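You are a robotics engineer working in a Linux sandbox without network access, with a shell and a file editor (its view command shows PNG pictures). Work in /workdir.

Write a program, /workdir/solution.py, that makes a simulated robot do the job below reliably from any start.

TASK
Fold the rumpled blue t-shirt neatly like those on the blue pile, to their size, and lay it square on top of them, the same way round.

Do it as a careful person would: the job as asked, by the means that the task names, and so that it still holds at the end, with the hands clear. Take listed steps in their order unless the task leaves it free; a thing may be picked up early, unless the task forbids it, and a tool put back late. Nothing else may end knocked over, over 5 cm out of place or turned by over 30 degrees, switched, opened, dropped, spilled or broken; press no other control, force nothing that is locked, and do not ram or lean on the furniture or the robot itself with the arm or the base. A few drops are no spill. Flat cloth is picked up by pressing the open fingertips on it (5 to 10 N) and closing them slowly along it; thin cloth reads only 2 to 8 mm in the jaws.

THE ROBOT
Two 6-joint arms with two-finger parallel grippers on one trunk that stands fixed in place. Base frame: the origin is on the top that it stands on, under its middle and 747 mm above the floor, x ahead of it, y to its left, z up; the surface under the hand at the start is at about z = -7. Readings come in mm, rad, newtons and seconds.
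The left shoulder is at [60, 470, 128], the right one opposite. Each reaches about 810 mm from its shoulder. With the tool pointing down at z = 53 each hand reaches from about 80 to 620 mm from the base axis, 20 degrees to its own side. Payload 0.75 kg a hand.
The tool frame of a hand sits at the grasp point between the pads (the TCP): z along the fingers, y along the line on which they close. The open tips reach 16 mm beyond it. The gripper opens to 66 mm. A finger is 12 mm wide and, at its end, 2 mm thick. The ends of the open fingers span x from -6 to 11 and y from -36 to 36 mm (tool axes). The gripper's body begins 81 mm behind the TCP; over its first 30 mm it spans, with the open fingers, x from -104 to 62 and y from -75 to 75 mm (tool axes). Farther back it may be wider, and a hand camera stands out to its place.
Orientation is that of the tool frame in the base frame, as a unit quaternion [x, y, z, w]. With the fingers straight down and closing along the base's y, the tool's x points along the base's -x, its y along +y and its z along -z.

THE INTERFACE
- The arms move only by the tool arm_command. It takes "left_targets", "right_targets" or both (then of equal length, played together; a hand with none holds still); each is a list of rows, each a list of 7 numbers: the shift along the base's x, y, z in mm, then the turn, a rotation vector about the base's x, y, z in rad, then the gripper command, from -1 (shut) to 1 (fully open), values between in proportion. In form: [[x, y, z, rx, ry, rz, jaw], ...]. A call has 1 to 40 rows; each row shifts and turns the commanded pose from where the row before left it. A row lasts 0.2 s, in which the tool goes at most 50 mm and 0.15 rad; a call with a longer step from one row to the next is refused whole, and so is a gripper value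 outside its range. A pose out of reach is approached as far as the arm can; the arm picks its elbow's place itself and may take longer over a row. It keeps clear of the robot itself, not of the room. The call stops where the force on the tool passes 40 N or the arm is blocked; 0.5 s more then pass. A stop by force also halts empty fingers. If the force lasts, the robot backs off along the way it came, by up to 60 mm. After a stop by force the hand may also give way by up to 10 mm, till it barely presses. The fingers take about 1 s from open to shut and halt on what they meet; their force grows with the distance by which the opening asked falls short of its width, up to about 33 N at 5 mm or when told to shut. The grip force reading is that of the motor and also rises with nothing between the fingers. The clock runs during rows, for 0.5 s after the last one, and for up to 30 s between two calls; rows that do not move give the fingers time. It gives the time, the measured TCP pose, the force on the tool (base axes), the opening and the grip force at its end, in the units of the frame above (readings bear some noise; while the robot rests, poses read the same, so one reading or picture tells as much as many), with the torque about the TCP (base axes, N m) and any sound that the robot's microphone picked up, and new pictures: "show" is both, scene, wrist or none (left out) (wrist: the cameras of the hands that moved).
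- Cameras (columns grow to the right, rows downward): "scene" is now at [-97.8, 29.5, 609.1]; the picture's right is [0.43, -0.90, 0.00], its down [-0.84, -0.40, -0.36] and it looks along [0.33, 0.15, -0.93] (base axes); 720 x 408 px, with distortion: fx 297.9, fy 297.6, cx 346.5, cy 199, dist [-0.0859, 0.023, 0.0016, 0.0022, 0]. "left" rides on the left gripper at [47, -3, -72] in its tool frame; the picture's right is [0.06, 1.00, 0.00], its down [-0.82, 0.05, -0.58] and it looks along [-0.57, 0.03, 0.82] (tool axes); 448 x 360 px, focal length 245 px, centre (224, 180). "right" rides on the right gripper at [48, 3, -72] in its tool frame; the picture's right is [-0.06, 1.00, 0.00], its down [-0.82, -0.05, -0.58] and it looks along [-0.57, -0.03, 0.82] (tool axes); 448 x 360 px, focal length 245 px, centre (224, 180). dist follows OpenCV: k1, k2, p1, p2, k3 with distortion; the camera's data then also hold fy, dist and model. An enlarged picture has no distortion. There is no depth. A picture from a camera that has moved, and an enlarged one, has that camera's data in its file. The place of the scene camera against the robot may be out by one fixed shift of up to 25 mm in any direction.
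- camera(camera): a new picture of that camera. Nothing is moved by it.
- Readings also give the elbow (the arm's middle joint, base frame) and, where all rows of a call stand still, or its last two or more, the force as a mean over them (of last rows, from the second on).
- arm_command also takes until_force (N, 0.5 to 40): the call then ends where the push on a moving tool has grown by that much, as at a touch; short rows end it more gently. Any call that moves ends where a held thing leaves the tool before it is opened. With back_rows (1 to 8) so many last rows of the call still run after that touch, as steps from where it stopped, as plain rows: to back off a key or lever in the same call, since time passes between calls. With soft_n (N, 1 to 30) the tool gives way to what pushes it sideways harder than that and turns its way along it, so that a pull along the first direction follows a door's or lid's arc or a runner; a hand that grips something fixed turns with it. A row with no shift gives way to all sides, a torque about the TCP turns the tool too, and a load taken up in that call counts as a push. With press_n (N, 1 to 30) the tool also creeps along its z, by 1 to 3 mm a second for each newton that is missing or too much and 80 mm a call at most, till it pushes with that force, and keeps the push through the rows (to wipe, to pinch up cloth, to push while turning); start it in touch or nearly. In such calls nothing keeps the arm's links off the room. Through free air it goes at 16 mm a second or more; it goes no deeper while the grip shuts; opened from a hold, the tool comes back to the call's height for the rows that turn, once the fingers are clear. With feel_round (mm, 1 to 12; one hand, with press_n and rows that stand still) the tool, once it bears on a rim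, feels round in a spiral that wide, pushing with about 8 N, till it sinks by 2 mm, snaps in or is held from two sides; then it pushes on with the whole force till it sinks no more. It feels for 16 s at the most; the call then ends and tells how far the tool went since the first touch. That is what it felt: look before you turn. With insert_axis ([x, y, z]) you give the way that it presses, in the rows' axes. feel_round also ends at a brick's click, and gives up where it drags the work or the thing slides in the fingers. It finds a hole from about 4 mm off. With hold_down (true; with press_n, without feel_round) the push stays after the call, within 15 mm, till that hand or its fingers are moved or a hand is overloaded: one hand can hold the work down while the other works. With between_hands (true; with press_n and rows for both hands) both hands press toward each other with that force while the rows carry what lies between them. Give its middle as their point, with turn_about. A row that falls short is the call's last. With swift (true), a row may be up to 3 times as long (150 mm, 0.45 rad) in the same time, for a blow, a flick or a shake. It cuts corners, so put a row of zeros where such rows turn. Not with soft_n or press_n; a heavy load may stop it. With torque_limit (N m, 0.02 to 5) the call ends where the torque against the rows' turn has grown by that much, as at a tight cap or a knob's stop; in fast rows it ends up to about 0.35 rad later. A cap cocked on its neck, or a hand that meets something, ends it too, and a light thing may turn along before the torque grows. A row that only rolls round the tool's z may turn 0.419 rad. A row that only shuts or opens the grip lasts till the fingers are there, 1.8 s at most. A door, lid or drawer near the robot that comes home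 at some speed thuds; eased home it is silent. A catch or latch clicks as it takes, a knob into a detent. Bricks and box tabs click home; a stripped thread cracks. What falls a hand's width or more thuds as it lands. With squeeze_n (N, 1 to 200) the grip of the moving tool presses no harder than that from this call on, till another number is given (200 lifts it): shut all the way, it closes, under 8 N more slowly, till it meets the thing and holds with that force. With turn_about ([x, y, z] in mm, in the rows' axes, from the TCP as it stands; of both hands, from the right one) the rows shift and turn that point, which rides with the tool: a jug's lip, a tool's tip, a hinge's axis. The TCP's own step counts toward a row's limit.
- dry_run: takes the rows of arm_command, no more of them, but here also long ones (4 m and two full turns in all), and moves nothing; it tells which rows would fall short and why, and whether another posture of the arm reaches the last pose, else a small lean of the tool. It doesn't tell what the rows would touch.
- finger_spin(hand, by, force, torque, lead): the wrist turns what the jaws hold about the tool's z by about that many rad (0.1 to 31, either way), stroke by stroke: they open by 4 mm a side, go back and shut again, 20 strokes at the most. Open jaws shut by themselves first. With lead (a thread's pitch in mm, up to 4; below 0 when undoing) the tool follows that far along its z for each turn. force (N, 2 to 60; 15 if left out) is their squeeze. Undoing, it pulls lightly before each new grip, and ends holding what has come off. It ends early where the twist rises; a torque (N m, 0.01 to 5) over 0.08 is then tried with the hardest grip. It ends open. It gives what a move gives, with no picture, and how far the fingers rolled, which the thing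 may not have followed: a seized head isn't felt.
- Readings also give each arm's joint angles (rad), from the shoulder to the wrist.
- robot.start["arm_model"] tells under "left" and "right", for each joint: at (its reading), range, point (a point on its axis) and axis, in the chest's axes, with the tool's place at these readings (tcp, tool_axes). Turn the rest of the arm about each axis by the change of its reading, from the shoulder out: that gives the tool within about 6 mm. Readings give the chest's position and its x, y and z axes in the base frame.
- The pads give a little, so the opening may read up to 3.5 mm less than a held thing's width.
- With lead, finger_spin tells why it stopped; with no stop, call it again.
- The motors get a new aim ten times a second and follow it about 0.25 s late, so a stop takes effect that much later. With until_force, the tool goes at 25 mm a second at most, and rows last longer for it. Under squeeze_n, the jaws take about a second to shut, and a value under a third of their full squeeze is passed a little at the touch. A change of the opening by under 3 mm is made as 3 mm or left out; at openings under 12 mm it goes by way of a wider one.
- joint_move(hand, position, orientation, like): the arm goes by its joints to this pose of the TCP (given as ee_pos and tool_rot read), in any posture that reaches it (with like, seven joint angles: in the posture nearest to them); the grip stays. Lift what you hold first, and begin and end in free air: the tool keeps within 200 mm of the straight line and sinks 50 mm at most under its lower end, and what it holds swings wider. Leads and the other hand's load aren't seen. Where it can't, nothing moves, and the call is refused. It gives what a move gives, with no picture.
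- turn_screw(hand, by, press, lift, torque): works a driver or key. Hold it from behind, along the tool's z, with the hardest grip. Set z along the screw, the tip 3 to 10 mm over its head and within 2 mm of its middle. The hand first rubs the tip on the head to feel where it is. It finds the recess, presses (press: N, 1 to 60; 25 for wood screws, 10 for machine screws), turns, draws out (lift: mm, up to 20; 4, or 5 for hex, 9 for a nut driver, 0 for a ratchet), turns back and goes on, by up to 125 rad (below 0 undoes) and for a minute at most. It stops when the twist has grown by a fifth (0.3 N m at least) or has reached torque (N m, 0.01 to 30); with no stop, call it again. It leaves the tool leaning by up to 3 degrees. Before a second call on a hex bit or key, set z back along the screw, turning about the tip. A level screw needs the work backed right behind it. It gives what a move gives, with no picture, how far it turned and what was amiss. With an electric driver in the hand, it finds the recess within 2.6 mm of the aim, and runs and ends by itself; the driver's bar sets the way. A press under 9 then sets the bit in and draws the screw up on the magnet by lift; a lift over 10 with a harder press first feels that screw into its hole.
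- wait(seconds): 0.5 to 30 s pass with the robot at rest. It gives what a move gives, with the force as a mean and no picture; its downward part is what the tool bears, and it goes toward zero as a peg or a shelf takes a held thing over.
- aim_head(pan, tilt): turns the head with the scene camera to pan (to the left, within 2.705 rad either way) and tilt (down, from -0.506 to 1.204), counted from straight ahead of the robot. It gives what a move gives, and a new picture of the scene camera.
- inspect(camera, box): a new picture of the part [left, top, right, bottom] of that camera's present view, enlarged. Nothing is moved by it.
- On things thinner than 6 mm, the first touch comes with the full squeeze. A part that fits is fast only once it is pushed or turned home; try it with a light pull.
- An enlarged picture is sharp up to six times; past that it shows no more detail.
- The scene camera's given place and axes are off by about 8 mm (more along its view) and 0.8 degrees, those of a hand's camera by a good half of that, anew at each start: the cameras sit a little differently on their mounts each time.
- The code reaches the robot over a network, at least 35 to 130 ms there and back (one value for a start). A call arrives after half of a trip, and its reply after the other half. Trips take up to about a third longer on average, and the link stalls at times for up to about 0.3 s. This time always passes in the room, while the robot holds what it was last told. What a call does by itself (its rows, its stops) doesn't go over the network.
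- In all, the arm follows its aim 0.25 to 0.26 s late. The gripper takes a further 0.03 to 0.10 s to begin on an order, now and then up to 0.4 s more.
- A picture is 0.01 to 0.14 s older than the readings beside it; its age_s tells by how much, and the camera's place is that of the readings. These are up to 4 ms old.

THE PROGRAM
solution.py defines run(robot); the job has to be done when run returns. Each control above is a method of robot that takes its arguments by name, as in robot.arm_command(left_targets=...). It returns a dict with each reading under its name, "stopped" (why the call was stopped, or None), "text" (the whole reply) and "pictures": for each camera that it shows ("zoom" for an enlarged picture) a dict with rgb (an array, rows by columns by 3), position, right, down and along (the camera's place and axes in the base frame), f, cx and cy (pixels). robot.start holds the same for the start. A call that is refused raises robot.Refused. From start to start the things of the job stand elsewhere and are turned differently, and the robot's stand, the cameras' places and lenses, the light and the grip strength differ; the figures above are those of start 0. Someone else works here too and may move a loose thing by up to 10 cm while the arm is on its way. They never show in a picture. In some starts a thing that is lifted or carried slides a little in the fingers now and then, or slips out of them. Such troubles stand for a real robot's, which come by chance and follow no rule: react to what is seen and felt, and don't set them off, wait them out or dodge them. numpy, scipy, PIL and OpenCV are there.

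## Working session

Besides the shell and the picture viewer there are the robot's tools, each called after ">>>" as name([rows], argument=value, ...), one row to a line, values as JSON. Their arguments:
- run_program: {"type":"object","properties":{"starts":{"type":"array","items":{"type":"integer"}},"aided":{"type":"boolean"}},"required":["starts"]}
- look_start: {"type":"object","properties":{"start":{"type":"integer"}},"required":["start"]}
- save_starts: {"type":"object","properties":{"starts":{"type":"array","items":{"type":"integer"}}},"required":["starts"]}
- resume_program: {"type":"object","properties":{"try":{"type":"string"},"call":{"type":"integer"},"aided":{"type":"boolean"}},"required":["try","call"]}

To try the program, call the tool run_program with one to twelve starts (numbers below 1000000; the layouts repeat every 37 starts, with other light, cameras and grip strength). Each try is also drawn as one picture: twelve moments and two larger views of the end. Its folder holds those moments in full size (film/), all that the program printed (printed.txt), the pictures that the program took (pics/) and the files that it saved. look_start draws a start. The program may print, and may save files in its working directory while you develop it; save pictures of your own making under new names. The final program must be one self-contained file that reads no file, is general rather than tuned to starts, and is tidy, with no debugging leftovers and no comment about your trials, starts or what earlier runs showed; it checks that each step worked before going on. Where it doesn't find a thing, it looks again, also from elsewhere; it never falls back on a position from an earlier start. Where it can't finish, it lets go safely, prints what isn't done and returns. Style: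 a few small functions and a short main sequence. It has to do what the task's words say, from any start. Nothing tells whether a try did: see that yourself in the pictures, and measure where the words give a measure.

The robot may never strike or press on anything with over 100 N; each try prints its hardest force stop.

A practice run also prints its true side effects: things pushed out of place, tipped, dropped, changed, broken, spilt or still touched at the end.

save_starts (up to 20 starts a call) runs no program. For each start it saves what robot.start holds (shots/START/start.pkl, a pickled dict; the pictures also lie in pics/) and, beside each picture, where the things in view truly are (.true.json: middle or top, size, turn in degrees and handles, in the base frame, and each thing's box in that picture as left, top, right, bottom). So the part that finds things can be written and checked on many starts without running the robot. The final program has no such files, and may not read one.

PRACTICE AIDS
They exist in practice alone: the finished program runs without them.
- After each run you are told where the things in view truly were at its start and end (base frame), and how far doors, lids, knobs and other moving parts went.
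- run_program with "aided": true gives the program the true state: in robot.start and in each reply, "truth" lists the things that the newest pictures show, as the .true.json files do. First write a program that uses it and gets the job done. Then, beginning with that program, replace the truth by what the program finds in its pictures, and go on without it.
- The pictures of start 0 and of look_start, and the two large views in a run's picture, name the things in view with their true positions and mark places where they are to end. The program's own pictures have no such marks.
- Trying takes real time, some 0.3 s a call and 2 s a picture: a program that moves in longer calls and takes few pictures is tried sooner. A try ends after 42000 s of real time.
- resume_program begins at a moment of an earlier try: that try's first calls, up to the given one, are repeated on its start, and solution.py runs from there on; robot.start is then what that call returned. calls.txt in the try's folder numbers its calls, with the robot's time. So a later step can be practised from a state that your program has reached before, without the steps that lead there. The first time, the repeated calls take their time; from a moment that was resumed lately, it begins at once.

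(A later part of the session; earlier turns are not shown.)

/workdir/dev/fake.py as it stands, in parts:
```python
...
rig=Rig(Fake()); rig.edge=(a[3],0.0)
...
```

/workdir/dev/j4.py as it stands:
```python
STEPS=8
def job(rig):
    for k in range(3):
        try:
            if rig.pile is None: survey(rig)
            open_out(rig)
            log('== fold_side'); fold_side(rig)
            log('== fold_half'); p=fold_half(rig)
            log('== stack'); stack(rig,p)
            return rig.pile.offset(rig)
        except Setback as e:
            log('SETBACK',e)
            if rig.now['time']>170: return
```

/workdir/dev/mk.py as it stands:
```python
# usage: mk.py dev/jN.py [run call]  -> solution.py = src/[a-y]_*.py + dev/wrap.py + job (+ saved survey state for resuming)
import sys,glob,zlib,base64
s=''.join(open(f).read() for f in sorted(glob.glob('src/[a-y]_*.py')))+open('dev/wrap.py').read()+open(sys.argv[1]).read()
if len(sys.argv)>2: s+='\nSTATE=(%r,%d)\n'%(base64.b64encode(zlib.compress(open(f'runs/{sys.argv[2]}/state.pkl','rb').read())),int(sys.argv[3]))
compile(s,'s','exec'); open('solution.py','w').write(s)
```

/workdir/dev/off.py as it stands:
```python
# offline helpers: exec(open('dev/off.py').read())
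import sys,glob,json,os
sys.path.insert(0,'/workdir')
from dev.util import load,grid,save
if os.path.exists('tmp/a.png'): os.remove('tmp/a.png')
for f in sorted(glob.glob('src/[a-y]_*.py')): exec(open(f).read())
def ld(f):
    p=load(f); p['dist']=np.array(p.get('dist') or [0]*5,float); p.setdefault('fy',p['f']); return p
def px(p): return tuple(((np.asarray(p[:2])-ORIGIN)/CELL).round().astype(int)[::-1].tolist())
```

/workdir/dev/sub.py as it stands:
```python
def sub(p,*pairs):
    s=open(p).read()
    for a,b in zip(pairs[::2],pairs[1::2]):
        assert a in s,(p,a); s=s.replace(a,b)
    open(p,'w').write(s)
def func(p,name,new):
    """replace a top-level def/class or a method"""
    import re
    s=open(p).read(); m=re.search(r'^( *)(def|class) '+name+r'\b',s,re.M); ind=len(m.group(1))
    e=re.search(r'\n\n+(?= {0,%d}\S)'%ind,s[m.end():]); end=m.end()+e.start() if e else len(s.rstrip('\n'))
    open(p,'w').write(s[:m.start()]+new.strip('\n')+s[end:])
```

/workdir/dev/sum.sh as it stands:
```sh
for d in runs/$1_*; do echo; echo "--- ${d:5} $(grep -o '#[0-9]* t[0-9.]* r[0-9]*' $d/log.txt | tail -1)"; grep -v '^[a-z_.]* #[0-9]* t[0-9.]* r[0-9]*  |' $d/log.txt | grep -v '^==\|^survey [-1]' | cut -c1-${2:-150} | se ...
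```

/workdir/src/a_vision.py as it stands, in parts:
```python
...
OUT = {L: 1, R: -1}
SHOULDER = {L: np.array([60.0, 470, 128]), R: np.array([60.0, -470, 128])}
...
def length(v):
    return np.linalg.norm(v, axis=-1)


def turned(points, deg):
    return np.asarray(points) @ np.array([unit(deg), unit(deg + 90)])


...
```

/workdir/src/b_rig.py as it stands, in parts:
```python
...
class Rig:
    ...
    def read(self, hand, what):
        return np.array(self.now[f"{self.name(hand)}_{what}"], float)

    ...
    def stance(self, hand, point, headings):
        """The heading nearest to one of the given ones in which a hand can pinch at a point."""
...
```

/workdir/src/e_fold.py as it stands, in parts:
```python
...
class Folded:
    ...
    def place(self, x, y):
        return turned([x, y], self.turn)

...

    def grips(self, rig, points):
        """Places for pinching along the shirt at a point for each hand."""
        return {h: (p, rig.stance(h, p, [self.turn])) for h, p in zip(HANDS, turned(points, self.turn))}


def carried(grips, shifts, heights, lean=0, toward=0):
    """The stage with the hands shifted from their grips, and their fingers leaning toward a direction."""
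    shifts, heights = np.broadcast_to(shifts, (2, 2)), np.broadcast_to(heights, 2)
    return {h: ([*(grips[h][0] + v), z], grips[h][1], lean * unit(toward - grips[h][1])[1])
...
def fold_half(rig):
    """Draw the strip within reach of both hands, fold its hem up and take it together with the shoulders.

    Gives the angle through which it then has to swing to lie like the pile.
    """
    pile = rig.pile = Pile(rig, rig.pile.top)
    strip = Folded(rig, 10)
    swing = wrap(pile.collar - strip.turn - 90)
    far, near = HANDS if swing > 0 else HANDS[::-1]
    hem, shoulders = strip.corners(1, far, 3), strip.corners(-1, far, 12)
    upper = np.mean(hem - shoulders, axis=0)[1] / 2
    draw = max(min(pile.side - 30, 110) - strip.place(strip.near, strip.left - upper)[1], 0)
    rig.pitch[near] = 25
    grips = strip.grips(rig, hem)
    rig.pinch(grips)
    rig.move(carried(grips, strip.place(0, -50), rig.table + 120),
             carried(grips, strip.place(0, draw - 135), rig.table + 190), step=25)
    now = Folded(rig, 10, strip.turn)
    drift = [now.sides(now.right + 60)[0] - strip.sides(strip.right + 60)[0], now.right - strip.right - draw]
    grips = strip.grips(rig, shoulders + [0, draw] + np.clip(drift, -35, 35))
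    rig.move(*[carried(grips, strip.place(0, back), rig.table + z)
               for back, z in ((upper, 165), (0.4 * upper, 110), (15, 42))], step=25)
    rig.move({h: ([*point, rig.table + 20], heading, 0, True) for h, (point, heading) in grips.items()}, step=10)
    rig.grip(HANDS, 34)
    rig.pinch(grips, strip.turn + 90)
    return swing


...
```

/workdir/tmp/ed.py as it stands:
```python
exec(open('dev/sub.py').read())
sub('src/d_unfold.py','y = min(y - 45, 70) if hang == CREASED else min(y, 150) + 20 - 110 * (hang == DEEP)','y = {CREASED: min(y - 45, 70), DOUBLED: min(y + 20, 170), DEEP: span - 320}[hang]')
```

```bash
cd /workdir && cat > /tmp/e.py <<'EOF'
exec(open('dev/sub.py').read())
sub('src/e_fold.py','''    def grips(self, rig, points):
        """Places for pinching along the shirt at a point for each hand."""
        return {h: (p, rig.stance(h, p, [self.turn])) for h, p in zip(HANDS, turned(points, self.turn))}
''','''    def grips(self, rig, points):
        """Places for pinching along the shirt at a point for each hand; a stretched arm turns its hand along itself."""
        places = {}
        for hand, point in zip(HANDS, turned(points, self.turn)):
            skew = np.clip(0.4 * (length(point - SHOULDER[hand][:2]) - 560), 0, 35) * (rig.pitch[hand] == 0)
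            places[hand] = point - self.place(0.3 * skew, 0), rig.stance(hand, point, [self.turn - skew * OUT[hand]])
        return places
''','rig.pitch[near] = 25','rig.pitch[near] = 35')
EOF
python3 /tmp/e.py; for a in "237 298 180 470" "135 229 0 600" "176 163 186 420"; do echo "## $a"; python3 dev/fake.py $a | sed -n '/fold_half/,/^lay/p'; done
```

```text
## 237 298 180 470
fold_half
   l [314, 382, 207] h-34 r0 p-0 c0 | r [274, -338, 207] h34 r0 p36 c0
   l [328, 284, 175] h-22 r0 p-0 c0 | r [249, -197, 175] h22 r0 p36 c0
   l [342, 185, 142] h-11 r0 p-0 c0 | r [224, -55, 142] h11 r0 p36 c0
   l [356, 87, 110] h-0 r0 p-0 c0 | r [198, 87, 110] h-0 r0 p39 c0
   l [356, 87, 44] h-0 r0 p-0 c0 | r [198, 87, 44] h-0 r0 p36 c0
   l [356, 87, 8] h-0 r0 p-0 c0 | r [198, 87, 8] h-0 r0 p36 c0
   l [356, 37, 123] h-0 r0 p-0 c0 | r [198, 37, 123] h-0 r0 p36 c0
   l [356, 176, 193] h-0 r0 p-0 c0 | r [198, 176, 193] h-0 r40 p36 c120
   l [346, 94, 168] h-35 r0 p-0 c0 | r [198, 94, 168] h-0 r10 p39 c8
   l [346, -27, 113] h-35 r0 p12 c4 | r [198, -27, 113] h-0 r0 p36 c0
   l [346, -93, 45] h-35 r-5 p18 c10 | r [198, -93, 45] h-0 r0 p36 c0
   l [346, -108, 23] h-35 r0 p24 c14 | r [198, -108, 23] h-0 r0 p36 c0
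   l [346, -108, 11] h-35 r0 p21 c11 | r [198, -108, 11] h-0 r0 p36 c0
stack
   l [359, -9, 138] h-35 r0 p12 c4 | r [198, -5, 138] h-0 r0 p36 c0
   l [359, -9, 258] h-35 r0 p30 c22 | r [198, -5, 258] h-0 r0 p36 c0
   l [319, 77, 273] h-8 r-5 p9 c4 | r [190, 16, 273] h27 r0 p36 c0
   l [279, 164, 288] h19 r0 p-0 c0 | r [181, 36, 288] h54 r-0 p36 c0
   l [319, 263, 280] h37 r0 p-0 c0 | r [268, 119, 280] h67 r0 p45 c2
   l [359, 362, 273] h55 r0 p-0 c0 | r [355, 201, 273] h80 r0 p78 c46
   l [367, 378, 248] h55 r0 p-0 c0 | r [362, 218, 248] h80 r-10 p78 c125
   l [367, 378, 218] h55 r0 p-0 c0 | r [362, 218, 218] h80 r-5 p75 c42
   l [307, 378, 203] h55 r0 p-0 c0 | r [302, 218, 203] h90 r0 p66 c24
   l [259, 378, 170] h55 r0 p-0 c0 | r [254, 218, 170] h90 r-5 p54 c11
   l [220, 378, 126] h55 r0 p-0 c0 | r [215, 218, 126] h90 r0 p48 c4
   l [192, 378, 90] h55 r0 p-0 c0 | r [187, 218, 90] h90 r-0 p42 c1
   l [177, 378, 74] h55 r5 p6 c3 | r [172, 218, 74] h90 r0 p39 c0
   l [139, 378, 77] h55 r20 p9 c32 | r [134, 218, 77] h90 r0 p36 c0
   l [147, 364, 169] h55 r0 p-0 c0 | r [134, 191, 163] h90 r0 p39 c0
   l [147, 364, 169] h55 r0 p-0 c0 | r [134, 191, 163] h90 r0 p39 c38
   l [178, 387, 183] h35 r0 p-0 c0 | r [168, 57, 179] h81 r0 p9 c2
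   l [208, 410, 197] h15 r0 p-0 c0 | r [201, -77, 194] h72 r0 p-0 c0
   l [239, 434, 212] h-5 r0 p-0 c0 | r [234, -212, 209] h63 r0 p-0 c0
   l [269, 457, 226] h-25 r0 p-0 c0 | r [267, -346, 225] h54 r0 p-0 c0
   l [300, 480, 240] h-45 r0 p-0 c0 | r [300, -480, 240] h45 r0 p-0 c0
lay
## 135 229 0 600
fold_half
   l [274, 382, 207] h-29 r0 p36 c0 | r [312, -338, 207] h41 r0 p-0 c0
   l [249, 284, 175] h-13 r0 p36 c0 | r [324, -197, 175] h37 r0 p-0 c0
   l [224, 185, 142] h4 r0 p36 c0 | r [336, -55, 142] h32 r0 p-0 c0
   l [198, 87, 110] h20 r0 p42 c1 | r [348, 87, 110] h28 r0 p27 c18
   l [198, 87, 44] h20 r0 p36 c0 | r [348, 87, 44] h28 r0 p21 c11
   l [198, 87, 8] h20 r0 p36 c0 | r [348, 87, 8] h28 r0 p18 c8
   l [198, 37, 123] h20 r0 p36 c0 | r [348, 37, 123] h28 r5 p12 c5
   l [198, 164, 193] h20 r0 p39 c0 | r [348, 164, 193] h28 r20 p54 c103
   l [198, 84, 168] h-10 r0 p36 c0 | r [356, 84, 168] h-0 r20 p27 c48
   l [198, -37, 113] h-10 r0 p36 c0 | r [356, -37, 113] h-0 r0 p-0 c0
   l [198, -103, 45] h-10 r0 p36 c0 | r [356, -103, 45] h-0 r0 p-0 c0
   l [198, -118, 23] h-10 r0 p36 c0 | r [356, -118, 23] h-0 r0 p-0 c0
   l [198, -118, 11] h-10 r0 p36 c0 | r [356, -118, 11] h-0 r0 p-0 c0
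stack
   l [202, -15, 138] h-10 r0 p36 c0 | r [356, -15, 138] h-0 r5 p-0 c2
   l [202, -15, 258] h-10 r0 p36 c0 | r [356, -15, 258] h-0 r15 p21 c28
   l [193, 73, 273] h-37 r-0 p36 c0 | r [316, 11, 273] h-27 r30 p-0 c68
   l [185, 162, 288] h-64 r0 p36 c0 | r [275, 38, 288] h-54 r20 p-27 c48
   l [96, 234, 280] h-82 r0 p36 c0 | r [142, 95, 280] h-50 r15 p-33 c45
   l [7, 306, 273] h-100 r0 p18 c7 | r [8, 152, 273] h-46 r10 p-51 c73
   l [7, 306, 248] h-100 r0 p18 c7 | r [8, 152, 248] h-46 r10 p-45 c58
   l [7, 306, 218] h-100 r0 p18 c7 | r [8, 152, 218] h-46 r10 p-39 c46
   l [67, 306, 203] h-100 r-5 p18 c9 | r [68, 152, 203] h-54 r10 p-33 c35
   l [115, 306, 170] h-100 r0 p21 c5 | r [116, 152, 170] h-56 r5 p-33 c29
   l [154, 306, 126] h-100 r-0 p30 c1 | r [155, 152, 126] h-54 r5 p-30 c24
   l [182, 306, 90] h-100 r0 p36 c0 | r [183, 152, 90] h-52 r10 p-24 c22
   l [197, 306, 74] h-100 r0 p36 c0 | r [198, 152, 74] h-50 r10 p-24 c22
   l [235, 306, 77] h-100 r0 p36 c0 | r [236, 152, 77] h-50 r15 p-21 c28
   l [240, 332, 163] h-100 r0 p36 c0 | r [238, 133, 168] h-50 r15 p-33 c44
   l [240, 332, 163] h-100 r0 p-0 c0 | r [238, 133, 168] h-50 r15 p-33 c44
   l [255, 369, 183] h-86 r0 p-0 c0 | r [253, -21, 186] h-27 r0 p-0 c0
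   l [270, 406, 202] h-72 r0 p-0 c0 | r [269, -174, 204] h-3 r0 p-0 c0
   l [285, 443, 221] h-59 r0 p-0 c0 | r [284, -327, 222] h21 r0 p-0 c0
   l [300, 480, 240] h-45 r0 p-0 c0 | r [300, -480, 240] h45 r0 p-0 c0
lay
## 176 163 186 420
fold_half
   l [314, 367, 207] h-34 r0 p-0 c0 | r [274, -353, 207] h41 r0 p36 c0
   l [328, 254, 175] h-22 r0 p-0 c0 | r [249, -226, 175] h37 r0 p36 c0
   l [342, 142, 142] h-11 r0 p-0 c0 | r [224, -98, 142] h34 r0 p36 c0
   l [356, 29, 110] h-0 r0 p-0 c0 | r [198, 29, 110] h30 r0 p36 c0
   l [356, 29, 44] h-0 r0 p-0 c0 | r [198, 29, 44] h30 r0 p36 c0
   l [356, 29, 8] h-0 r0 p-0 c0 | r [198, 29, 8] h30 r0 p36 c0
   l [356, -21, 123] h0 r-5 p12 c5 | r [198, -21, 123] h30 r0 p36 c0
   l [356, 98, 193] h-0 r0 p-0 c0 | r [198, 98, 193] h30 r0 p36 c0
   l [346, 16, 168] h-35 r-0 p9 c2 | r [198, 16, 168] h-0 r0 p36 c0
   l [346, -104, 113] h-35 r-5 p27 c20 | r [198, -104, 113] h-0 r0 p36 c0
   l [346, -169, 45] h-35 r-10 p39 c46 | r [198, -169, 45] h-0 r0 p36 c0
   l [346, -184, 23] h-35 r0 p51 c65 | r [198, -184, 23] h-0 r0 p33 c0
   l [346, -184, 11] h-35 r0 p51 c65 | r [198, -184, 11] h-0 r0 p30 c1
stack
   l [359, -85, 138] h-35 r-5 p27 c20 | r [198, -81, 138] h-0 r0 p36 c0
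   l [359, -85, 258] h-35 r-5 p45 c52 | r [198, -81, 258] h-0 r0 p36 c0
   l [317, 41, 273] h-6 r-5 p21 c13 | r [192, -24, 273] h29 r0 p36 c0
   l [275, 167, 288] h23 r0 p-0 c0 | r [185, 33, 288] h58 r0 p36 c0
   l [296, 256, 273] h61 r0 p-0 c0 | r [309, 96, 273] h96 r0 p48 c4
   l [296, 256, 248] h61 r0 p-0 c0 | r [309, 96, 248] h96 r0 p45 c2
   l [296, 256, 218] h61 r0 p-0 c0 | r [309, 96, 218] h96 r0 p39 c0
   l [237, 250, 203] h61 r0 p-0 c0 | r [249, 90, 203] h96 r0 p36 c0
   l [189, 245, 170] h61 r0 p-0 c0 | r [202, 85, 170] h96 r0 p36 c0
   l [150, 241, 126] h61 r0 p-0 c0 | r [163, 81, 126] h96 r0 p36 c0
   l [122, 238, 90] h61 r0 p-0 c0 | r [135, 78, 90] h96 r0 p36 c0
   l [108, 237, 74] h61 r0 p-0 c0 | r [120, 76, 74] h96 r0 p36 c0
   l [70, 233, 77] h61 r0 p-0 c0 | r [82, 72, 77] h96 r0 p36 c0
   l [70, 233, 172] h61 r0 p-0 c0 | r [85, 46, 163] h96 r0 p36 c0
   l [70, 233, 172] h61 r0 p-0 c0 | r [85, 46, 163] h96 r-0 p3 c0
   l [127, 294, 189] h34 r0 p-0 c0 | r [139, -85, 183] h83 r0 p-0 c0
   l [185, 356, 206] h8 r0 p-0 c0 | r [193, -217, 202] h70 r0 p-0 c0
   l [242, 418, 223] h-18 r0 p-0 c0 | r [246, -348, 221] h58 r0 p-0 c0
   l [300, 480, 240] h-45 r0 p-0 c0 | r [300, -480, 240] h45 r0 p-0 c0
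lay
```

```bash
cd /workdir && python3 dev/mk.py dev/j4.py && grep -c "skew" solution.py
```

```text
2
```

>>> run_program(starts=[39,41,42,43,45,46,58,60], aided=true)

```text
start 39: the program ran to its end; ended at 275 s after 137 calls; force stops 0; side effects: none; picture: runs/039_start39/film.png
truly, at the start (base frame, mm): rumpled blue t-shirt middle [201.0, -207.0, 19.0], its own corners (two of the hem, then the upper outer ends) [[182.0, -202.0, -6.0], [222.0, -256.0, -6.0], [247.0, -289.0, -2.0], [128.0, -140.0, -6.0]], the middle of its top edge [212.0, -321.0, -6.0], 24% lying open; folded blue t-shirt middle [184.0, 232.0, 45.0], turned 87.0 degrees; folded blue t-shirt middle [171.0, 233.0, 24.0], turned 89.0 degrees; folded blue t-shirt middle [180.0, 230.0, 3.0], turned 86.0 degrees
truly, at the end (base frame, mm): rumpled blue t-shirt middle [237.0, 162.0, 44.0], its own corners (two of the hem, then the upper outer ends) [[82.0, 189.0, 70.0], [83.0, 285.0, 64.0], [253.0, 113.0, 26.0], [313.0, 107.0, 15.0]], the middle of its top edge [304.0, 37.0, -5.0], 40% lying open; folded blue t-shirt middle [183.0, 228.0, 45.0], turned 86.0 degrees; folded blue t-shirt middle [173.0, 231.0, 24.0], turned 87.0 degrees; folded blue t-shirt middle [180.0, 230.0, 3.0], turned 86.0 degrees

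start 41: the program ran to its end; ended at 198 s after 96 calls; force stops 0; side effects: shop shirt is still touched; picture: runs/039_start41/film.png
truly, at the start (base frame, mm): rumpled blue t-shirt middle [126.0, 146.0, 23.0], its own corners (two of the hem, then the upper outer ends) [[143.0, 139.0, -2.0], [111.0, 197.0, -2.0], [91.0, 234.0, 2.0], [189.0, 70.0, -2.0]], the middle of its top edge [130.0, 261.0, -2.0], 24% lying open; folded blue t-shirt middle [84.0, -241.0, 49.0], turned -94.0 degrees; folded blue t-shirt middle [97.0, -243.0, 28.0], turned -93.0 degrees; folded blue t-shirt middle [89.0, -239.0, 7.0], turned -96.0 degrees
truly, at the end (base frame, mm): rumpled blue t-shirt middle [323.0, 108.0, 4.0], its own corners (two of the hem, then the upper outer ends) [[355.0, -111.0, 3.0], [271.0, -102.0, 8.0], [353.0, 216.0, 9.0], [287.0, 224.0, 5.0]], the middle of its top edge [341.0, 302.0, -1.0], 53% lying open; folded blue t-shirt middle [97.0, -245.0, 28.0], turned -93.0 degrees; folded blue t-shirt middle [88.0, -241.0, 7.0], turned -96.0 degrees; folded blue t-shirt middle [84.0, -243.0, 49.0], turned -95.0 degrees

start 42: the program ran to its end; ended at 423 s after 212 calls; force stops 0; side effects: none; picture: runs/039_start42/film.png
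truly, at the start (base frame, mm): rumpled blue t-shirt middle [262.0, -199.0, 17.0], its own corners (two of the hem, then the upper outer ends) [[247.0, -187.0, -7.0], [264.0, -252.0, -7.0], [275.0, -293.0, -3.0], [219.0, -110.0, -8.0]], the middle of its top edge [231.0, -309.0, -7.0], 24% lying open; folded blue t-shirt middle [203.0, 244.0, 43.0], turned 94.0 degrees; folded blue t-shirt middle [190.0, 244.0, 22.0], turned 95.0 degrees; folded blue t-shirt middle [199.0, 241.0, 2.0], turned 92.0 degrees
truly, at the end (base frame, mm): rumpled blue t-shirt middle [249.0, 186.0, 46.0], its own corners (two of the hem, then the upper outer ends) [[95.0, 149.0, 58.0], [89.0, 280.0, 70.0], [258.0, 136.0, 15.0], [335.0, 147.0, 13.0]], the middle of its top edge [313.0, 82.0, -7.0], 39% lying open; folded blue t-shirt middle [203.0, 245.0, 43.0], turned 93.0 degrees; folded blue t-shirt middle [190.0, 245.0, 22.0], turned 95.0 degrees; folded blue t-shirt middle [199.0, 242.0, 2.0], turned 92.0 degrees

start 43: the program ran to its end; ended at 80 s after 54 calls; force stops 0; side effects: shop shirt is still touched; picture: runs/039_start43/film.png
truly, at the start (base frame, mm): rumpled blue t-shirt middle [147.0, -170.0, 20.0], its own corners (two of the hem, then the upper outer ends) [[128.0, -168.0, -4.0], [176.0, -215.0, -4.0], [206.0, -244.0, 0.0], [64.0, -116.0, -4.0]], the middle of its top edge [177.0, -281.0, -4.0], 24% lying open; folded blue t-shirt middle [137.0, 192.0, 47.0], turned 92.0 degrees; folded blue t-shirt middle [124.0, 193.0, 26.0], turned 93.0 degrees; folded blue t-shirt middle [133.0, 190.0, 5.0], turned 91.0 degrees
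truly, at the end (base frame, mm): rumpled blue t-shirt middle [141.0, -168.0, 18.0], its own corners (two of the hem, then the upper outer ends) [[128.0, -168.0, -4.0], [176.0, -215.0, -4.0], [206.0, -244.0, 0.0], [32.0, -100.0, -4.0]], the middle of its top edge [170.0, -274.0, -4.0], 27% lying open; folded blue t-shirt middle [133.0, 190.0, 5.0], turned 91.0 degrees; folded blue t-shirt middle [124.0, 193.0, 26.0], turned 93.0 degrees; folded blue t-shirt middle [137.0, 193.0, 47.0], turned 92.0 degrees

start 45: the program ran to its end; ended at 191 s after 93 calls; force stops 0; side effects: shop shirt is still touched; picture: runs/039_start45/film.png
truly, at the start (base frame, mm): rumpled blue t-shirt middle [295.0, -241.0, 19.0], its own corners (two of the hem, then the upper outer ends) [[276.0, -239.0, -5.0], [324.0, -285.0, -5.0], [355.0, -314.0, -1.0], [212.0, -188.0, -6.0]], the middle of its top edge [326.0, -351.0, -5.0], 24% lying open; folded blue t-shirt middle [176.0, 163.0, 45.0], turned 96.0 degrees
truly, at the end (base frame, mm): rumpled blue t-shirt middle [246.0, 32.0, 89.0], its own corners (two of the hem, then the upper outer ends) [[230.0, 125.0, 320.0], [272.0, 110.0, 88.0], [304.0, -22.0, -6.0], [235.0, 71.0, 9.0]], the middle of its top edge [201.0, -100.0, -5.0], 26% lying open; folded blue t-shirt middle [173.0, 160.0, 3.0], turned 95.0 degrees; folded blue t-shirt middle [176.0, 158.0, 45.0], turned 95.0 degrees; folded blue t-shirt middle [165.0, 160.0, 24.0], turned 96.0 degrees

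start 46: the program ran to its end; ended at 252 s after 129 calls; force stops 0; side effects: shop shirt is still touched; picture: runs/039_start46/film.png
truly, at the start (base frame, mm): rumpled blue t-shirt middle [225.0, 192.0, 26.0], its own corners (two of the hem, then the upper outer ends) [[241.0, 181.0, 1.0], [223.0, 245.0, 1.0], [210.0, 286.0, 5.0], [271.0, 104.0, 1.0]], the middle of its top edge [254.0, 303.0, 1.0], 23% lying open; folded blue t-shirt middle [160.0, -225.0, 52.0], turned -94.0 degrees; folded blue t-shirt middle [173.0, -226.0, 31.0], turned -92.0 degrees; folded blue t-shirt middle [165.0, -223.0, 10.0], turned -95.0 degrees
truly, at the end (base frame, mm): rumpled blue t-shirt middle [367.0, -3.0, 11.0], its own corners (two of the hem, then the upper outer ends) [[319.0, -205.0, 18.0], [287.0, -91.0, 1.0], [488.0, 40.0, 2.0], [179.0, 31.0, 8.0]], the middle of its top edge [389.0, 166.0, 24.0], 55% lying open; folded blue t-shirt middle [171.0, -226.0, 31.0], turned -95.0 degrees; folded blue t-shirt middle [161.0, -222.0, 52.0], turned -99.0 degrees; folded blue t-shirt middle [164.0, -224.0, 10.0], turned -95.0 degrees

start 58: the program ran to its end; ended at 235 s after 112 calls; force stops 0; side effects: none; picture: runs/039_start58/film.png
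truly, at the start (base frame, mm): rumpled blue t-shirt middle [279.0, -72.0, 22.0], its own corners (two of the hem, then the upper outer ends) [[260.0, -68.0, -2.0], [304.0, -118.0, -2.0], [333.0, -150.0, 2.0], [200.0, -12.0, -3.0]], the middle of its top edge [301.0, -184.0, -2.0], 24% lying open; folded blue t-shirt middle [237.0, 298.0, 49.0], turned 93.0 degrees; folded blue t-shirt middle [224.0, 298.0, 27.0], turned 94.0 degrees; folded blue t-shirt middle [233.0, 295.0, 7.0], turned 91.0 degrees
truly, at the end (base frame, mm): rumpled blue t-shirt middle [284.0, 221.0, 44.0], its own corners (two of the hem, then the upper outer ends) [[146.0, 236.0, 71.0], [137.0, 340.0, 61.0], [269.0, 167.0, 5.0], [365.0, 170.0, 11.0]], the middle of its top edge [339.0, 91.0, -2.0], 38% lying open; folded blue t-shirt middle [237.0, 298.0, 49.0], turned 93.0 degrees; folded blue t-shirt middle [224.0, 298.0, 27.0], turned 94.0 degrees; folded blue t-shirt middle [233.0, 295.0, 7.0], turned 91.0 degrees

start 60: the program ran to its end; ended at 274 s after 138 calls; force stops 0; side effects: none; picture: runs/039_start60/film.png
truly, at the start (base frame, mm): rumpled blue t-shirt middle [126.0, -220.0, 20.0], its own corners (two of the hem, then the upper outer ends) [[110.0, -211.0, -5.0], [135.0, -273.0, -5.0], [152.0, -312.0, -1.0], [71.0, -138.0, -5.0]], the middle of its top edge [111.0, -334.0, -5.0], 24% lying open; folded blue t-shirt middle [114.0, 224.0, 46.0], turned 96.0 degrees; folded blue t-shirt middle [101.0, 223.0, 25.0], turned 97.0 degrees
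truly, at the end (base frame, mm): rumpled blue t-shirt middle [144.0, 180.0, 63.0], its own corners (two of the hem, then the upper outer ends) [[6.0, 161.0, 70.0], [-24.0, 271.0, 59.0], [261.0, 253.0, -5.0], [113.0, 214.0, 61.0]], the middle of its top edge [181.0, 91.0, 69.0], 35% lying open; folded blue t-shirt middle [113.0, 219.0, 46.0], turned 94.0 degrees; folded blue t-shirt middle [103.0, 222.0, 25.0], turned 96.0 degrees
```

```bash
cd /workdir; bash dev/sum.sh 039; grep -n -A22 "== fold_half" runs/039_start58/log.txt | cut -c1-260
```

```text
--- 039_start39 #136 t275.1 r2134
0.99 a-93 2.7 down 66052; [[-220,255],[204,262]] -> None;0.98 a128 2.7 up 69080; [[151,28],[-221,344]] -> (F1,[R]);0.97 a-177 4.5 down 88364; [[-110,7],[-75,383]] -> (TURN,[L,R]);0.98 a-178 4.3 up 86664; [[-93,15],[-67,394]] -> (TURN,[L,R]);0.98 a-180 3.3 down 87904;F -1.5  317 435;F -1.5  256 422;F -1.5  185 418;F -1.0  184 431;F -1.0  74 268;PILE MOVED 126 stack.move [-1 -4 0 -1];OFFSET None;OFFSET None;
--- 039_start41 #96 t198.1 r1462
0.96 a-165 4.6 down 76508; [[-99,2],[-19,436]] -> (TURN,[L,R]);0.98 a-177 3.2 down 80536; [[-65,15],[-73,391]] -> (TURN,[L,R]);0.98 a-176 3.7 up 85360; [[-77,19],[-77,394]] -> (TURN,[L,R]);0.98 a-174 3.5 down 81316;F 4.5  303 431;F 4.5  242 393;F 5.0  186 421;F 5.0  185 427;SETBACK the fingers did not catch the cloth;
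--- 039_start42 #211 t423.1 r2938
0.79 a87 9.5 up 15856; [[178,338],[-264,287]] -> None;0.7 a163 10.1 down 36496; [[133,24],[-46,477]] -> None;0.95 a44 4.5 down 50248; [[149,380],[-163,11]] -> None;0.94 a-117 5.3 down 34576; [[-251,22],[165,272]] -> None;0.97 a137 4.5 up 61884; [[161,31],[-197,356]] -> (F1,[R]);0.91 a-167 8.9 down 86316; [[-124,-9],[-66,363]] -> (TURN,[L,R]);0.97 a-174 3.6 up 89812; [[-94,21],[-82,388]] -> (TURN,[L,R]);0.97 a-176 3.3 down 87784;F 2.5  318 436;F 2.5  259 420;F 3.0  191 430;F 2.0  190 432;F 2.0  90 226;OFFSET None;OFFSET None;
--- 039_start43 #53 t80.2 r531
OFFSET [0 0];SETBACK the fingers did not catch the cloth;OFFSET [0 0];SETBACK the fingers did not catch the cloth;OFFSET [ 0 -0];SETBACK the fingers did not catch the cloth;
--- 039_start45 #93 t190.9 r1631
0.97 a138 3.1 up 70624; [[150,12],[-166,295]] -> (F1,[R]);0.92 a-165 7.3 down 87192; [[-122,18],[-65,396]] -> (TURN,[L,R]);0.95 a-169 5.7 up 78436; [[-85,21],[-47,397]] -> (TURN,[L,R]);0.9 a-17 12.5 down 71728; [[-30,417],[113,72]] -> None;PILE MOVED 93 take_tip.pinch.grip [ 0 -5 0 -1];SETBACK the fingers did not catch the cloth;
--- 039_start46 #129 t252.4 r2016
0.88 a-68 10.9 down 51644; [[-186,250],[185,175]] -> None;PILE MOVED 36 pinch.press.move [ 0 -4 0 -2];PILE MOVED 55 open_out.lay_out.move [ 1 7 0 -3];0.95 a146 6.9 up 73988; [[129,-2],[-215,340]] -> (F1,[R]);0.84 a-173 14.6 down 74440; [[-33,-11],[-65,367]] -> None;0.89 a-60 11.4 down 47616; [[-195,263],[256,108]] -> None;0.89 a163 11.7 up 51348; [[115,5],[-112,424]] -> (F1,[R]);SETBACK the fingers did not catch the cloth;
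--- 039_start58 #111 t234.8 r2001
0.97 a134 2.9 up 71228; [[156,15],[-180,302]] -> (F1,[R]);0.96 a-170 4.6 down 90216; [[-119,4],[-74,381]] -> (TURN,[L,R]);0.96 a-174 4.7 up 82588; [[-84,16],[-64,390]] -> (TURN,[L,R]);0.98 a-174 3.7 down 81916;F 4.0  306 432;F 4.0  241 389;F 5.0  177 423;F 5.0  176 426;F 5.0  123 319;OFFSET None;OFFSET None;
--- 039_start60 #137 t273.6 r2099
0.85 a98 9.8 down 30788; [[193,273],[-237,294]] -> None;PILE MOVED 48 open_out.trail.move [-1 -5 0 -2];0.96 a132 3.8 up 67192; [[167,42],[-227,334]] -> (F1,[R]);0.98 a-165 3.0 down 90748; [[-124,9],[-65,386]] -> (TURN,[L,R]);0.97 a-169 4.8 up 90612; [[-107,20],[-75,398]] -> (TURN,[L,R]);0.98 a-170 3.9 down 86868;F 5.5  310 435;F 5.5  269 427;F 6.5  189 430;F 6.5  189 432;F 6.5  75 146;OFFSET None;OFFSET None;
83:== fold_half
84-FOLDED turn 5.0 near,far,right,left [ 222.  399. -364.   63.] size 176 426
85-pinch.press.move #85 t185.6 r1557  |l [375,105,51] h6 t2 F[2,-3,3] g40.3 |r [232,79,50] h4 t37 F[1,4,3] g40.0  T[[260,76,16],[342,99,5],[274,-236,8],[358,-247,18],[328,-325,-2]]
86-pinch.press.move #86 t187.0 r1561  |l [375,99,3] h5 t0 F[3,-3,4] g40.3 |r [233,81,4] h5 t36 F[-1,2,4] g40.0  T[[260,76,16],[342,99,5],[274,-236,8],[358,-247,18],[328,-325,-2]]
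87-pinch.press.grip #87 t188.7 r1577  |l [376,97,0] h5 t1 F[0,1,11] g40.0 |r [239,84,1] h6 t37 F[-3,-5,10] g40.0  T[[265,78,17],[343,97,5],[274,-236,8],[358,-247,18],[328,-325,-2]]
88-fold_half.pinch.grip #88 t190.1 r1593  |l [376,95,0] h5 t1 F[-2,1,11] g2.9 |r [245,82,2] h5 t37 F[-1,-10,10] g2.9  T[[272,90,19],[351,106,9],[270,-223,8],[353,-233,17],[323,-314,-2]]
89-fold_half.pinch.shift #89 t191.0 r1601  |l [369,103,6] h5 t3 F[-2,2,-6] g2.9 |r [243,77,8] h5 t36 F[-1,-6,-4] g2.9  T[[271,82,25],[342,115,10],[271,-222,8],[355,-230,17],[325,-311,-2]]
90-fold_half.move #90 t194.1 r1627  |l [376,183,197] h5 t1 F[9,-8,4] g2.9 |r [231,174,201] h4 t49 F[-1,-15,-3] g2.9  T[[262,162,197],[346,191,205],[244,-27,8],[327,-37,18],[297,-119,-2]]
91-FOLDED turn 5.0 near,far,right,left [ 204.  327. -152.  167.] size 123 319
92-fold_half.move #92 t198.2 r1662  |l [358,-70,45] h-28 t16 F[-8,17,-1] g2.9 |r [222,-88,39] h5 t35 F[1,10,-3] g2.9  T[[258,-94,29],[330,-56,52],[244,-31,5],[331,-41,14],[298,-119,-2]]
93-fold_half.move #93 t199.7 r1676  |l [362,-93,19] h-29 t21 F[-8,20,0] g2.9 |r [227,-104,21] h5 t36 F[1,9,-2] g2.9  T[[264,-110,13],[337,-81,27],[245,-39,5],[338,-49,5],[302,-125,-2]]
94-fold_half.grip #94 t201.3 r1691  |l [363,-93,19] h-29 t21 F[3,-7,1] g33.8 |r [228,-104,20] h5 t36 F[0,8,-3] g33.8  T[[261,-109,14],[335,-96,29],[245,-38,6],[338,-48,8],[303,-124,-2]]
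95-pinch.press.move #95 t202.7 r1703  |l [365,-96,12] h-28 t22 F[2,-5,4] g45.7 |r [229,-102,16] h5 t36 F[-1,2,4] g46.1  T[[260,-106,16],[340,-97,28],[245,-38,6],[339,-47,8],[303,-124,-2]]
96-pinch.press.grip #96 t204.3 r1720  |l [367,-100,7] h-29 t22 F[-8,17,7] g46.1 |r [237,-100,7] h5 t37 F[-3,-2,10] g45.7  T[[262,-109,13],[343,-103,25],[249,-38,6],[342,-50,7],[304,-126,-2]]
97-pinch.press.grip #97 t206.0 r1740  |l [369,-102,6] h-29 t23 F[-9,18,10] g46.1 |r [237,-100,7] h5 t37 F[-3,-2,11] g45.7  T[[262,-109,13],[345,-105,25],[251,-38,6],[344,-51,7],[305,-126,-2]]
98-fold_half.pinch #98 t207.4 r1762  |l [381,-88,6] h-29 t24 F[7,-18,13] g2.9 |r [240,-80,6] h5 t37 F[0,-10,13] g3.2  T[[257,-92,18],[355,-71,30],[254,-40,8],[347,-55,7],[308,-128,-2]]
99-fold_half.pinch.grip #99 t208.3 r1773  |l [381,-87,6] h-29 t24 F[7,-19,14] g2.9 |r [240,-80,6] h5 t37 F[-1,-10,12] g2.9  T[[257,-92,18],[355,-70,29],[254,-40,8],[347,-55,7],[308,-128,-2]]
100-fold_half.pinch.shift #100 t209.1 r1786  |l [377,-77,10] h-29 t21 F[-6,10,-2] g2.9 |r [237,-87,19] h5 t36 F[1,-1,-6] g2.9  T[[261,-95,25],[351,-61,35],[252,-39,7],[344,-47,9],[310,-124,-2]]
101-== stack
102-stack.move #101 t216.0 r1861  |l [357,337,288] h60 t2 F[10,-5,7] g2.9 |r [355,208,275] h67 t73 F[-8,-14,-2] g2.9  T[[373,200,275],[341,316,320],[269,165,11],[364,168,12],[338,91,-2]]
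103-stack.move #102 t217.6 r1877  |l [356,360,249] h61 t0 F[9,-4,5] g2.9 |r [367,219,250] h67 t72 F[-8,-16,-2] g2.9  T[[384,212,257],[341,340,280],[269,166,7],[364,169,11],[338,91,-2]]
104-stack.move #103 t218.9 r1890  |l [360,370,217] h61 t0 F[9,-3,5] g2.9 |r [368,230,219] h66 t72 F[-6,-14,-1] g2.9  T[[385,223,227],[345,350,248],[269,166,7],[364,169,11],[338,91,-2]]
105-stack.move #104 t221.5 r1917  |l [217,369,131] h60 t0 F[7,-3,4] g2.9 |r [225,226,124] h94 t51 F[-2,-3,0] g2.9  T[[245,238,128],[199,351,162],[269,167,6],[365,169,11],[338,91,-2]]
```

```bash
cd /workdir && grep -n -A17 "== fold_half" runs/039_start39/log.txt | cut -c1-260 | tail -12;  grep -n -A17 "== fold_half" runs/039_start60/log.txt | cut -c1-260| tail -12; ls runs/039_start58/ runs/039_start58/film; cat dev/tops.py dev/crop.py
```

```text
114-fold_half.pinch.shift #115 t236.3 r1828  |l [353,77,2] h-1 t2 F[-2,3,-5] g2.9 |r [228,65,3] h-1 t36 F[0,-6,-3] g4.2  T[[243,68,24],[332,75,20],[245,-223,8],[295,-255,14],[265,-332,-5]]
115-fold_half.move #116 t239.8 r1866  |l [366,164,193] h-1 t1 F[8,-9,4] g2.9 |r [224,171,201] h-2 t52 F[1,-10,0] g4.1  T[[232,153,207],[343,163,210],[237,-15,8],[287,-48,14],[255,-125,-5]]
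116-FOLDED turn -1.0 near,far,right,left [ 171.  245. -130.  138.] size 74 268
117-fold_half.move #118 t243.8 r1896  |l [325,-86,44] h-34 t16 F[-8,17,-2] g2.9 |r [183,-91,33] h-1 t36 F[1,11,-3] g4.1  T[[189,-98,46],[302,-73,54],[235,-25,8],[287,-55,11],[258,-130,-5]]
118-fold_half.move #119 t245.4 r1911  |l [327,-110,13] h-35 t21 F[-8,20,-1] g2.9 |r [185,-109,17] h-1 t36 F[1,11,-3] g4.1  T[[194,-116,30],[303,-98,24],[234,-30,8],[289,-60,9],[258,-133,-5]]
119-fold_half.grip #120 t246.5 r1921  |l [328,-111,13] h-35 t21 F[-6,14,0] g33.8 |r [185,-110,16] h-1 t36 F[0,9,-3] g34.1  T[[198,-134,17],[301,-112,32],[234,-29,8],[288,-58,10],[258,-133,-5]]
120-pinch.press.move #121 t247.8 r1934  |l [329,-112,8] h-35 t22 F[2,-7,4] g45.8 |r [185,-108,9] h-1 t33 F[0,0,1] g46.0  T[[197,-132,17],[306,-105,31],[234,-28,8],[288,-58,9],[258,-133,-5]]
121-pinch.press.grip #122 t249.4 r1950  |l [332,-116,3] h-35 t22 F[-8,17,8] g45.9 |r [193,-102,5] h-1 t33 F[-2,0,9] g45.9  T[[202,-128,16],[310,-108,29],[240,-27,8],[293,-59,9],[260,-133,-5]]
122-fold_half.pinch #123 t250.8 r1966  |l [343,-105,1] h-35 t23 F[5,-18,10] g2.9 |r [195,-83,5] h-1 t33 F[-1,-11,10] g5.4  T[[200,-94,29],[318,-90,26],[245,-28,7],[296,-61,10],[263,-134,-5]]
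123-fold_half.pinch.grip #124 t251.6 r1975  |l [343,-105,1] h-35 t23 F[5,-19,10] g2.9 |r [196,-83,5] h-1 t33 F[0,-10,9] g4.3  T[[200,-94,29],[318,-90,26],[245,-28,7],[296,-61,10],[263,-133,-5]]
124-fold_half.pinch.shift #125 t252.3 r1984  |l [344,-94,8] h-35 t21 F[-6,9,-3] g2.9 |r [193,-89,17] h-1 t33 F[1,-1,-6] g4.1  T[[202,-101,42],[319,-81,34],[244,-26,7],[295,-55,12],[266,-129,-5]]
125-== stack
116-fold_half.pinch.shift #116 t234.9 r1757  |l [320,101,2] h7 t3 F[-2,2,-6] g3.1 |r [177,64,10] h7 t36 F[0,-2,-4] g5.6  T[[203,67,32],[302,96,26],[240,-226,7],[301,-225,15],[282,-319,-4]]
117-fold_half.move #117 t238.1 r1781  |l [325,169,192] h7 t1 F[8,-10,3] g3.1 |r [168,155,199] h6 t46 F[1,-16,-5] g5.0  T[[203,146,215],[305,166,215],[206,-45,7],[268,-46,15],[245,-140,-4]]
118-FOLDED turn 6.5 near,far,right,left [154. 229. -42. 104.] size 75 146
119-fold_half.move #119 t241.9 r1823  |l [322,-36,38] h-8 t5 F[-7,17,0] g3.1 |r [181,-66,32] h7 t36 F[0,10,-3] g5.0  T[[212,-68,50],[300,-35,60],[206,-51,6],[268,-50,14],[249,-142,-4]]
120-fold_half.move #120 t243.5 r1844  |l [329,-60,14] h-8 t9 F[-8,18,1] g3.1 |r [183,-80,16] h7 t36 F[-1,10,-2] g5.0  T[[214,-83,36],[307,-58,35],[207,-63,4],[270,-56,11],[254,-147,-4]]
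121-fold_half.grip #121 t244.7 r1859  |l [330,-60,13] h-8 t9 F[-9,20,-2] g34.1 |r [183,-80,16] h7 t36 F[-1,7,-2] g33.8  T[[221,-87,34],[310,-71,37],[208,-60,5],[271,-54,13],[254,-147,-4]]
122-pinch.press.move #122 t245.6 r1868  |l [329,-60,4] h-8 t9 F[-4,7,3] g45.9 |r [184,-80,11] h6 t36 F[-1,2,5] g45.9  T[[222,-83,32],[318,-65,37],[209,-59,4],[271,-54,11],[254,-147,-4]]
123-pinch.press.grip #123 t247.3 r1889  |l [331,-64,0] h-8 t10 F[-5,7,10] g46.5 |r [187,-77,8] h6 t36 F[-2,1,11] g45.6  T[[225,-83,31],[322,-67,36],[215,-54,0],[273,-54,11],[255,-148,-4]]
124-fold_half.pinch #124 t248.7 r1907  |l [334,-46,-1] h-8 t10 F[6,-17,12] g4.0 |r [189,-59,7] h6 t37 F[1,-11,11] g6.5  T[[223,-75,39],[324,-44,35],[216,-49,0],[275,-51,11],[250,-144,-4]]
125-fold_half.pinch.grip #125 t249.7 r1919  |l [334,-46,-1] h-8 t10 F[2,-6,12] g3.4 |r [189,-59,7] h6 t37 F[0,-9,12] g6.5  T[[223,-75,39],[324,-44,35],[216,-49,0],[275,-50,11],[250,-144,-4]]
126-fold_half.pinch.shift #126 t250.5 r1931  |l [330,-35,6] h-7 t8 F[-4,8,-4] g3.4 |r [187,-62,20] h7 t36 F[0,-1,-6] g6.2  T[[221,-73,51],[320,-35,42],[212,-49,4],[270,-42,13],[255,-142,-4]]
127-== stack
runs/039_start58/:
calls.txt
film
film.png
log.txt
m011.npz
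m023.npz
m032.npz
m043.npz
m054.npz
m065.npz
m069.npz
m076.npz
m078.npz
m084.npz
m091.npz
pics
printed.txt
solution.py
state.pkl
v011_top.png
v023_top.png
v032_top.png
v043_top.png
v054_top.png
v065_top.png
v069_top.png
v076_top.png
v078_top.png
v084_top.png
v091_top.png

runs/039_start58/film:
00_0s.png
01_15s.png
02_25s.png
03_44s.png
04_67s.png
05_92s.png
06_108s.png
07_130s.png
08_153s.png
09_186s.png
10_209s.png
11_235s.png
# usage: tops.py ncols scale run:slice ...  e.g. 030_start38:-8:   (cropped top views) -> tmp/a.png
import sys,glob,os
sys.path.insert(0,'/workdir')
from dev.util import *
if os.path.exists('tmp/a.png'): os.remove('tmp/a.png')
ims=[]; s=float(sys.argv[2])
for a in sys.argv[3:]:
    r,*sl=a.split(':')
    for d in sorted(glob.glob('runs/'+r)):
      for f in sorted(glob.glob(d+'/v*top.png'))[slice(*[int(x) if x else None for x in sl or ['']])]:
        im=np.ascontiguousarray(cv2.imread(f)[20:280,70:390,::-1]); im=cv2.resize(im,None,fx=s,fy=s,interpolation=cv2.INTER_AREA if s<1 else cv2.INTER_CUBIC)
        cv2.putText(im,f[5:-8].replace('_start',':'),(3,12),0,0.4,(255,255,255),1); ims.append(im)
save('tmp/a.png',grid(ims,int(sys.argv[1])))
# usage: crop.py ncols scale x y half run:idx,idx ... (marked top views cropped round x,y) -> tmp/a.png
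import sys,glob,os
sys.path.insert(0,'/workdir')
from dev.util import *
if os.path.exists('tmp/a.png'): os.remove('tmp/a.png')
ims=[]; s,x,y,hx,hy=map(float,sys.argv[2:7])
r0=int(439-(x+200)/2-70); c0=int(599-(y+600)/2-110)
for a in sys.argv[7:]:
    r,ix=a.split(':')
    for d in sorted(glob.glob('runs/'+r)):
      fs=sorted(glob.glob(d+'/v*top.png'))
      for i in ix.split(','):
        f=fs[int(i)]; im=cv2.imread(f)[max(r0-int(hx/2),0):r0+int(hx/2),c0-int(hy/2):c0+int(hy/2),::-1]
        im=cv2.resize((255*(im/255)**.8).astype(np.uint8),None,fx=s,fy=s,interpolation=cv2.INTER_AREA if s<1 else cv2.INTER_CUBIC)
        cv2.putText(im,f[5:-8].replace('_start',':'),(3,12),0,0.4,(255,255,255),1); ims.append(im)
save('tmp/a.png',grid(ims,int(sys.argv[1])))
```

```bash
cd /workdir && python3 dev/crop.py 2 1.6 280 -80 150 310 039_start58:-2,-1 039_start39:-2,-1 039_start60:-2,-1 039_start42:-2,-1
```

```text
(no output)
```

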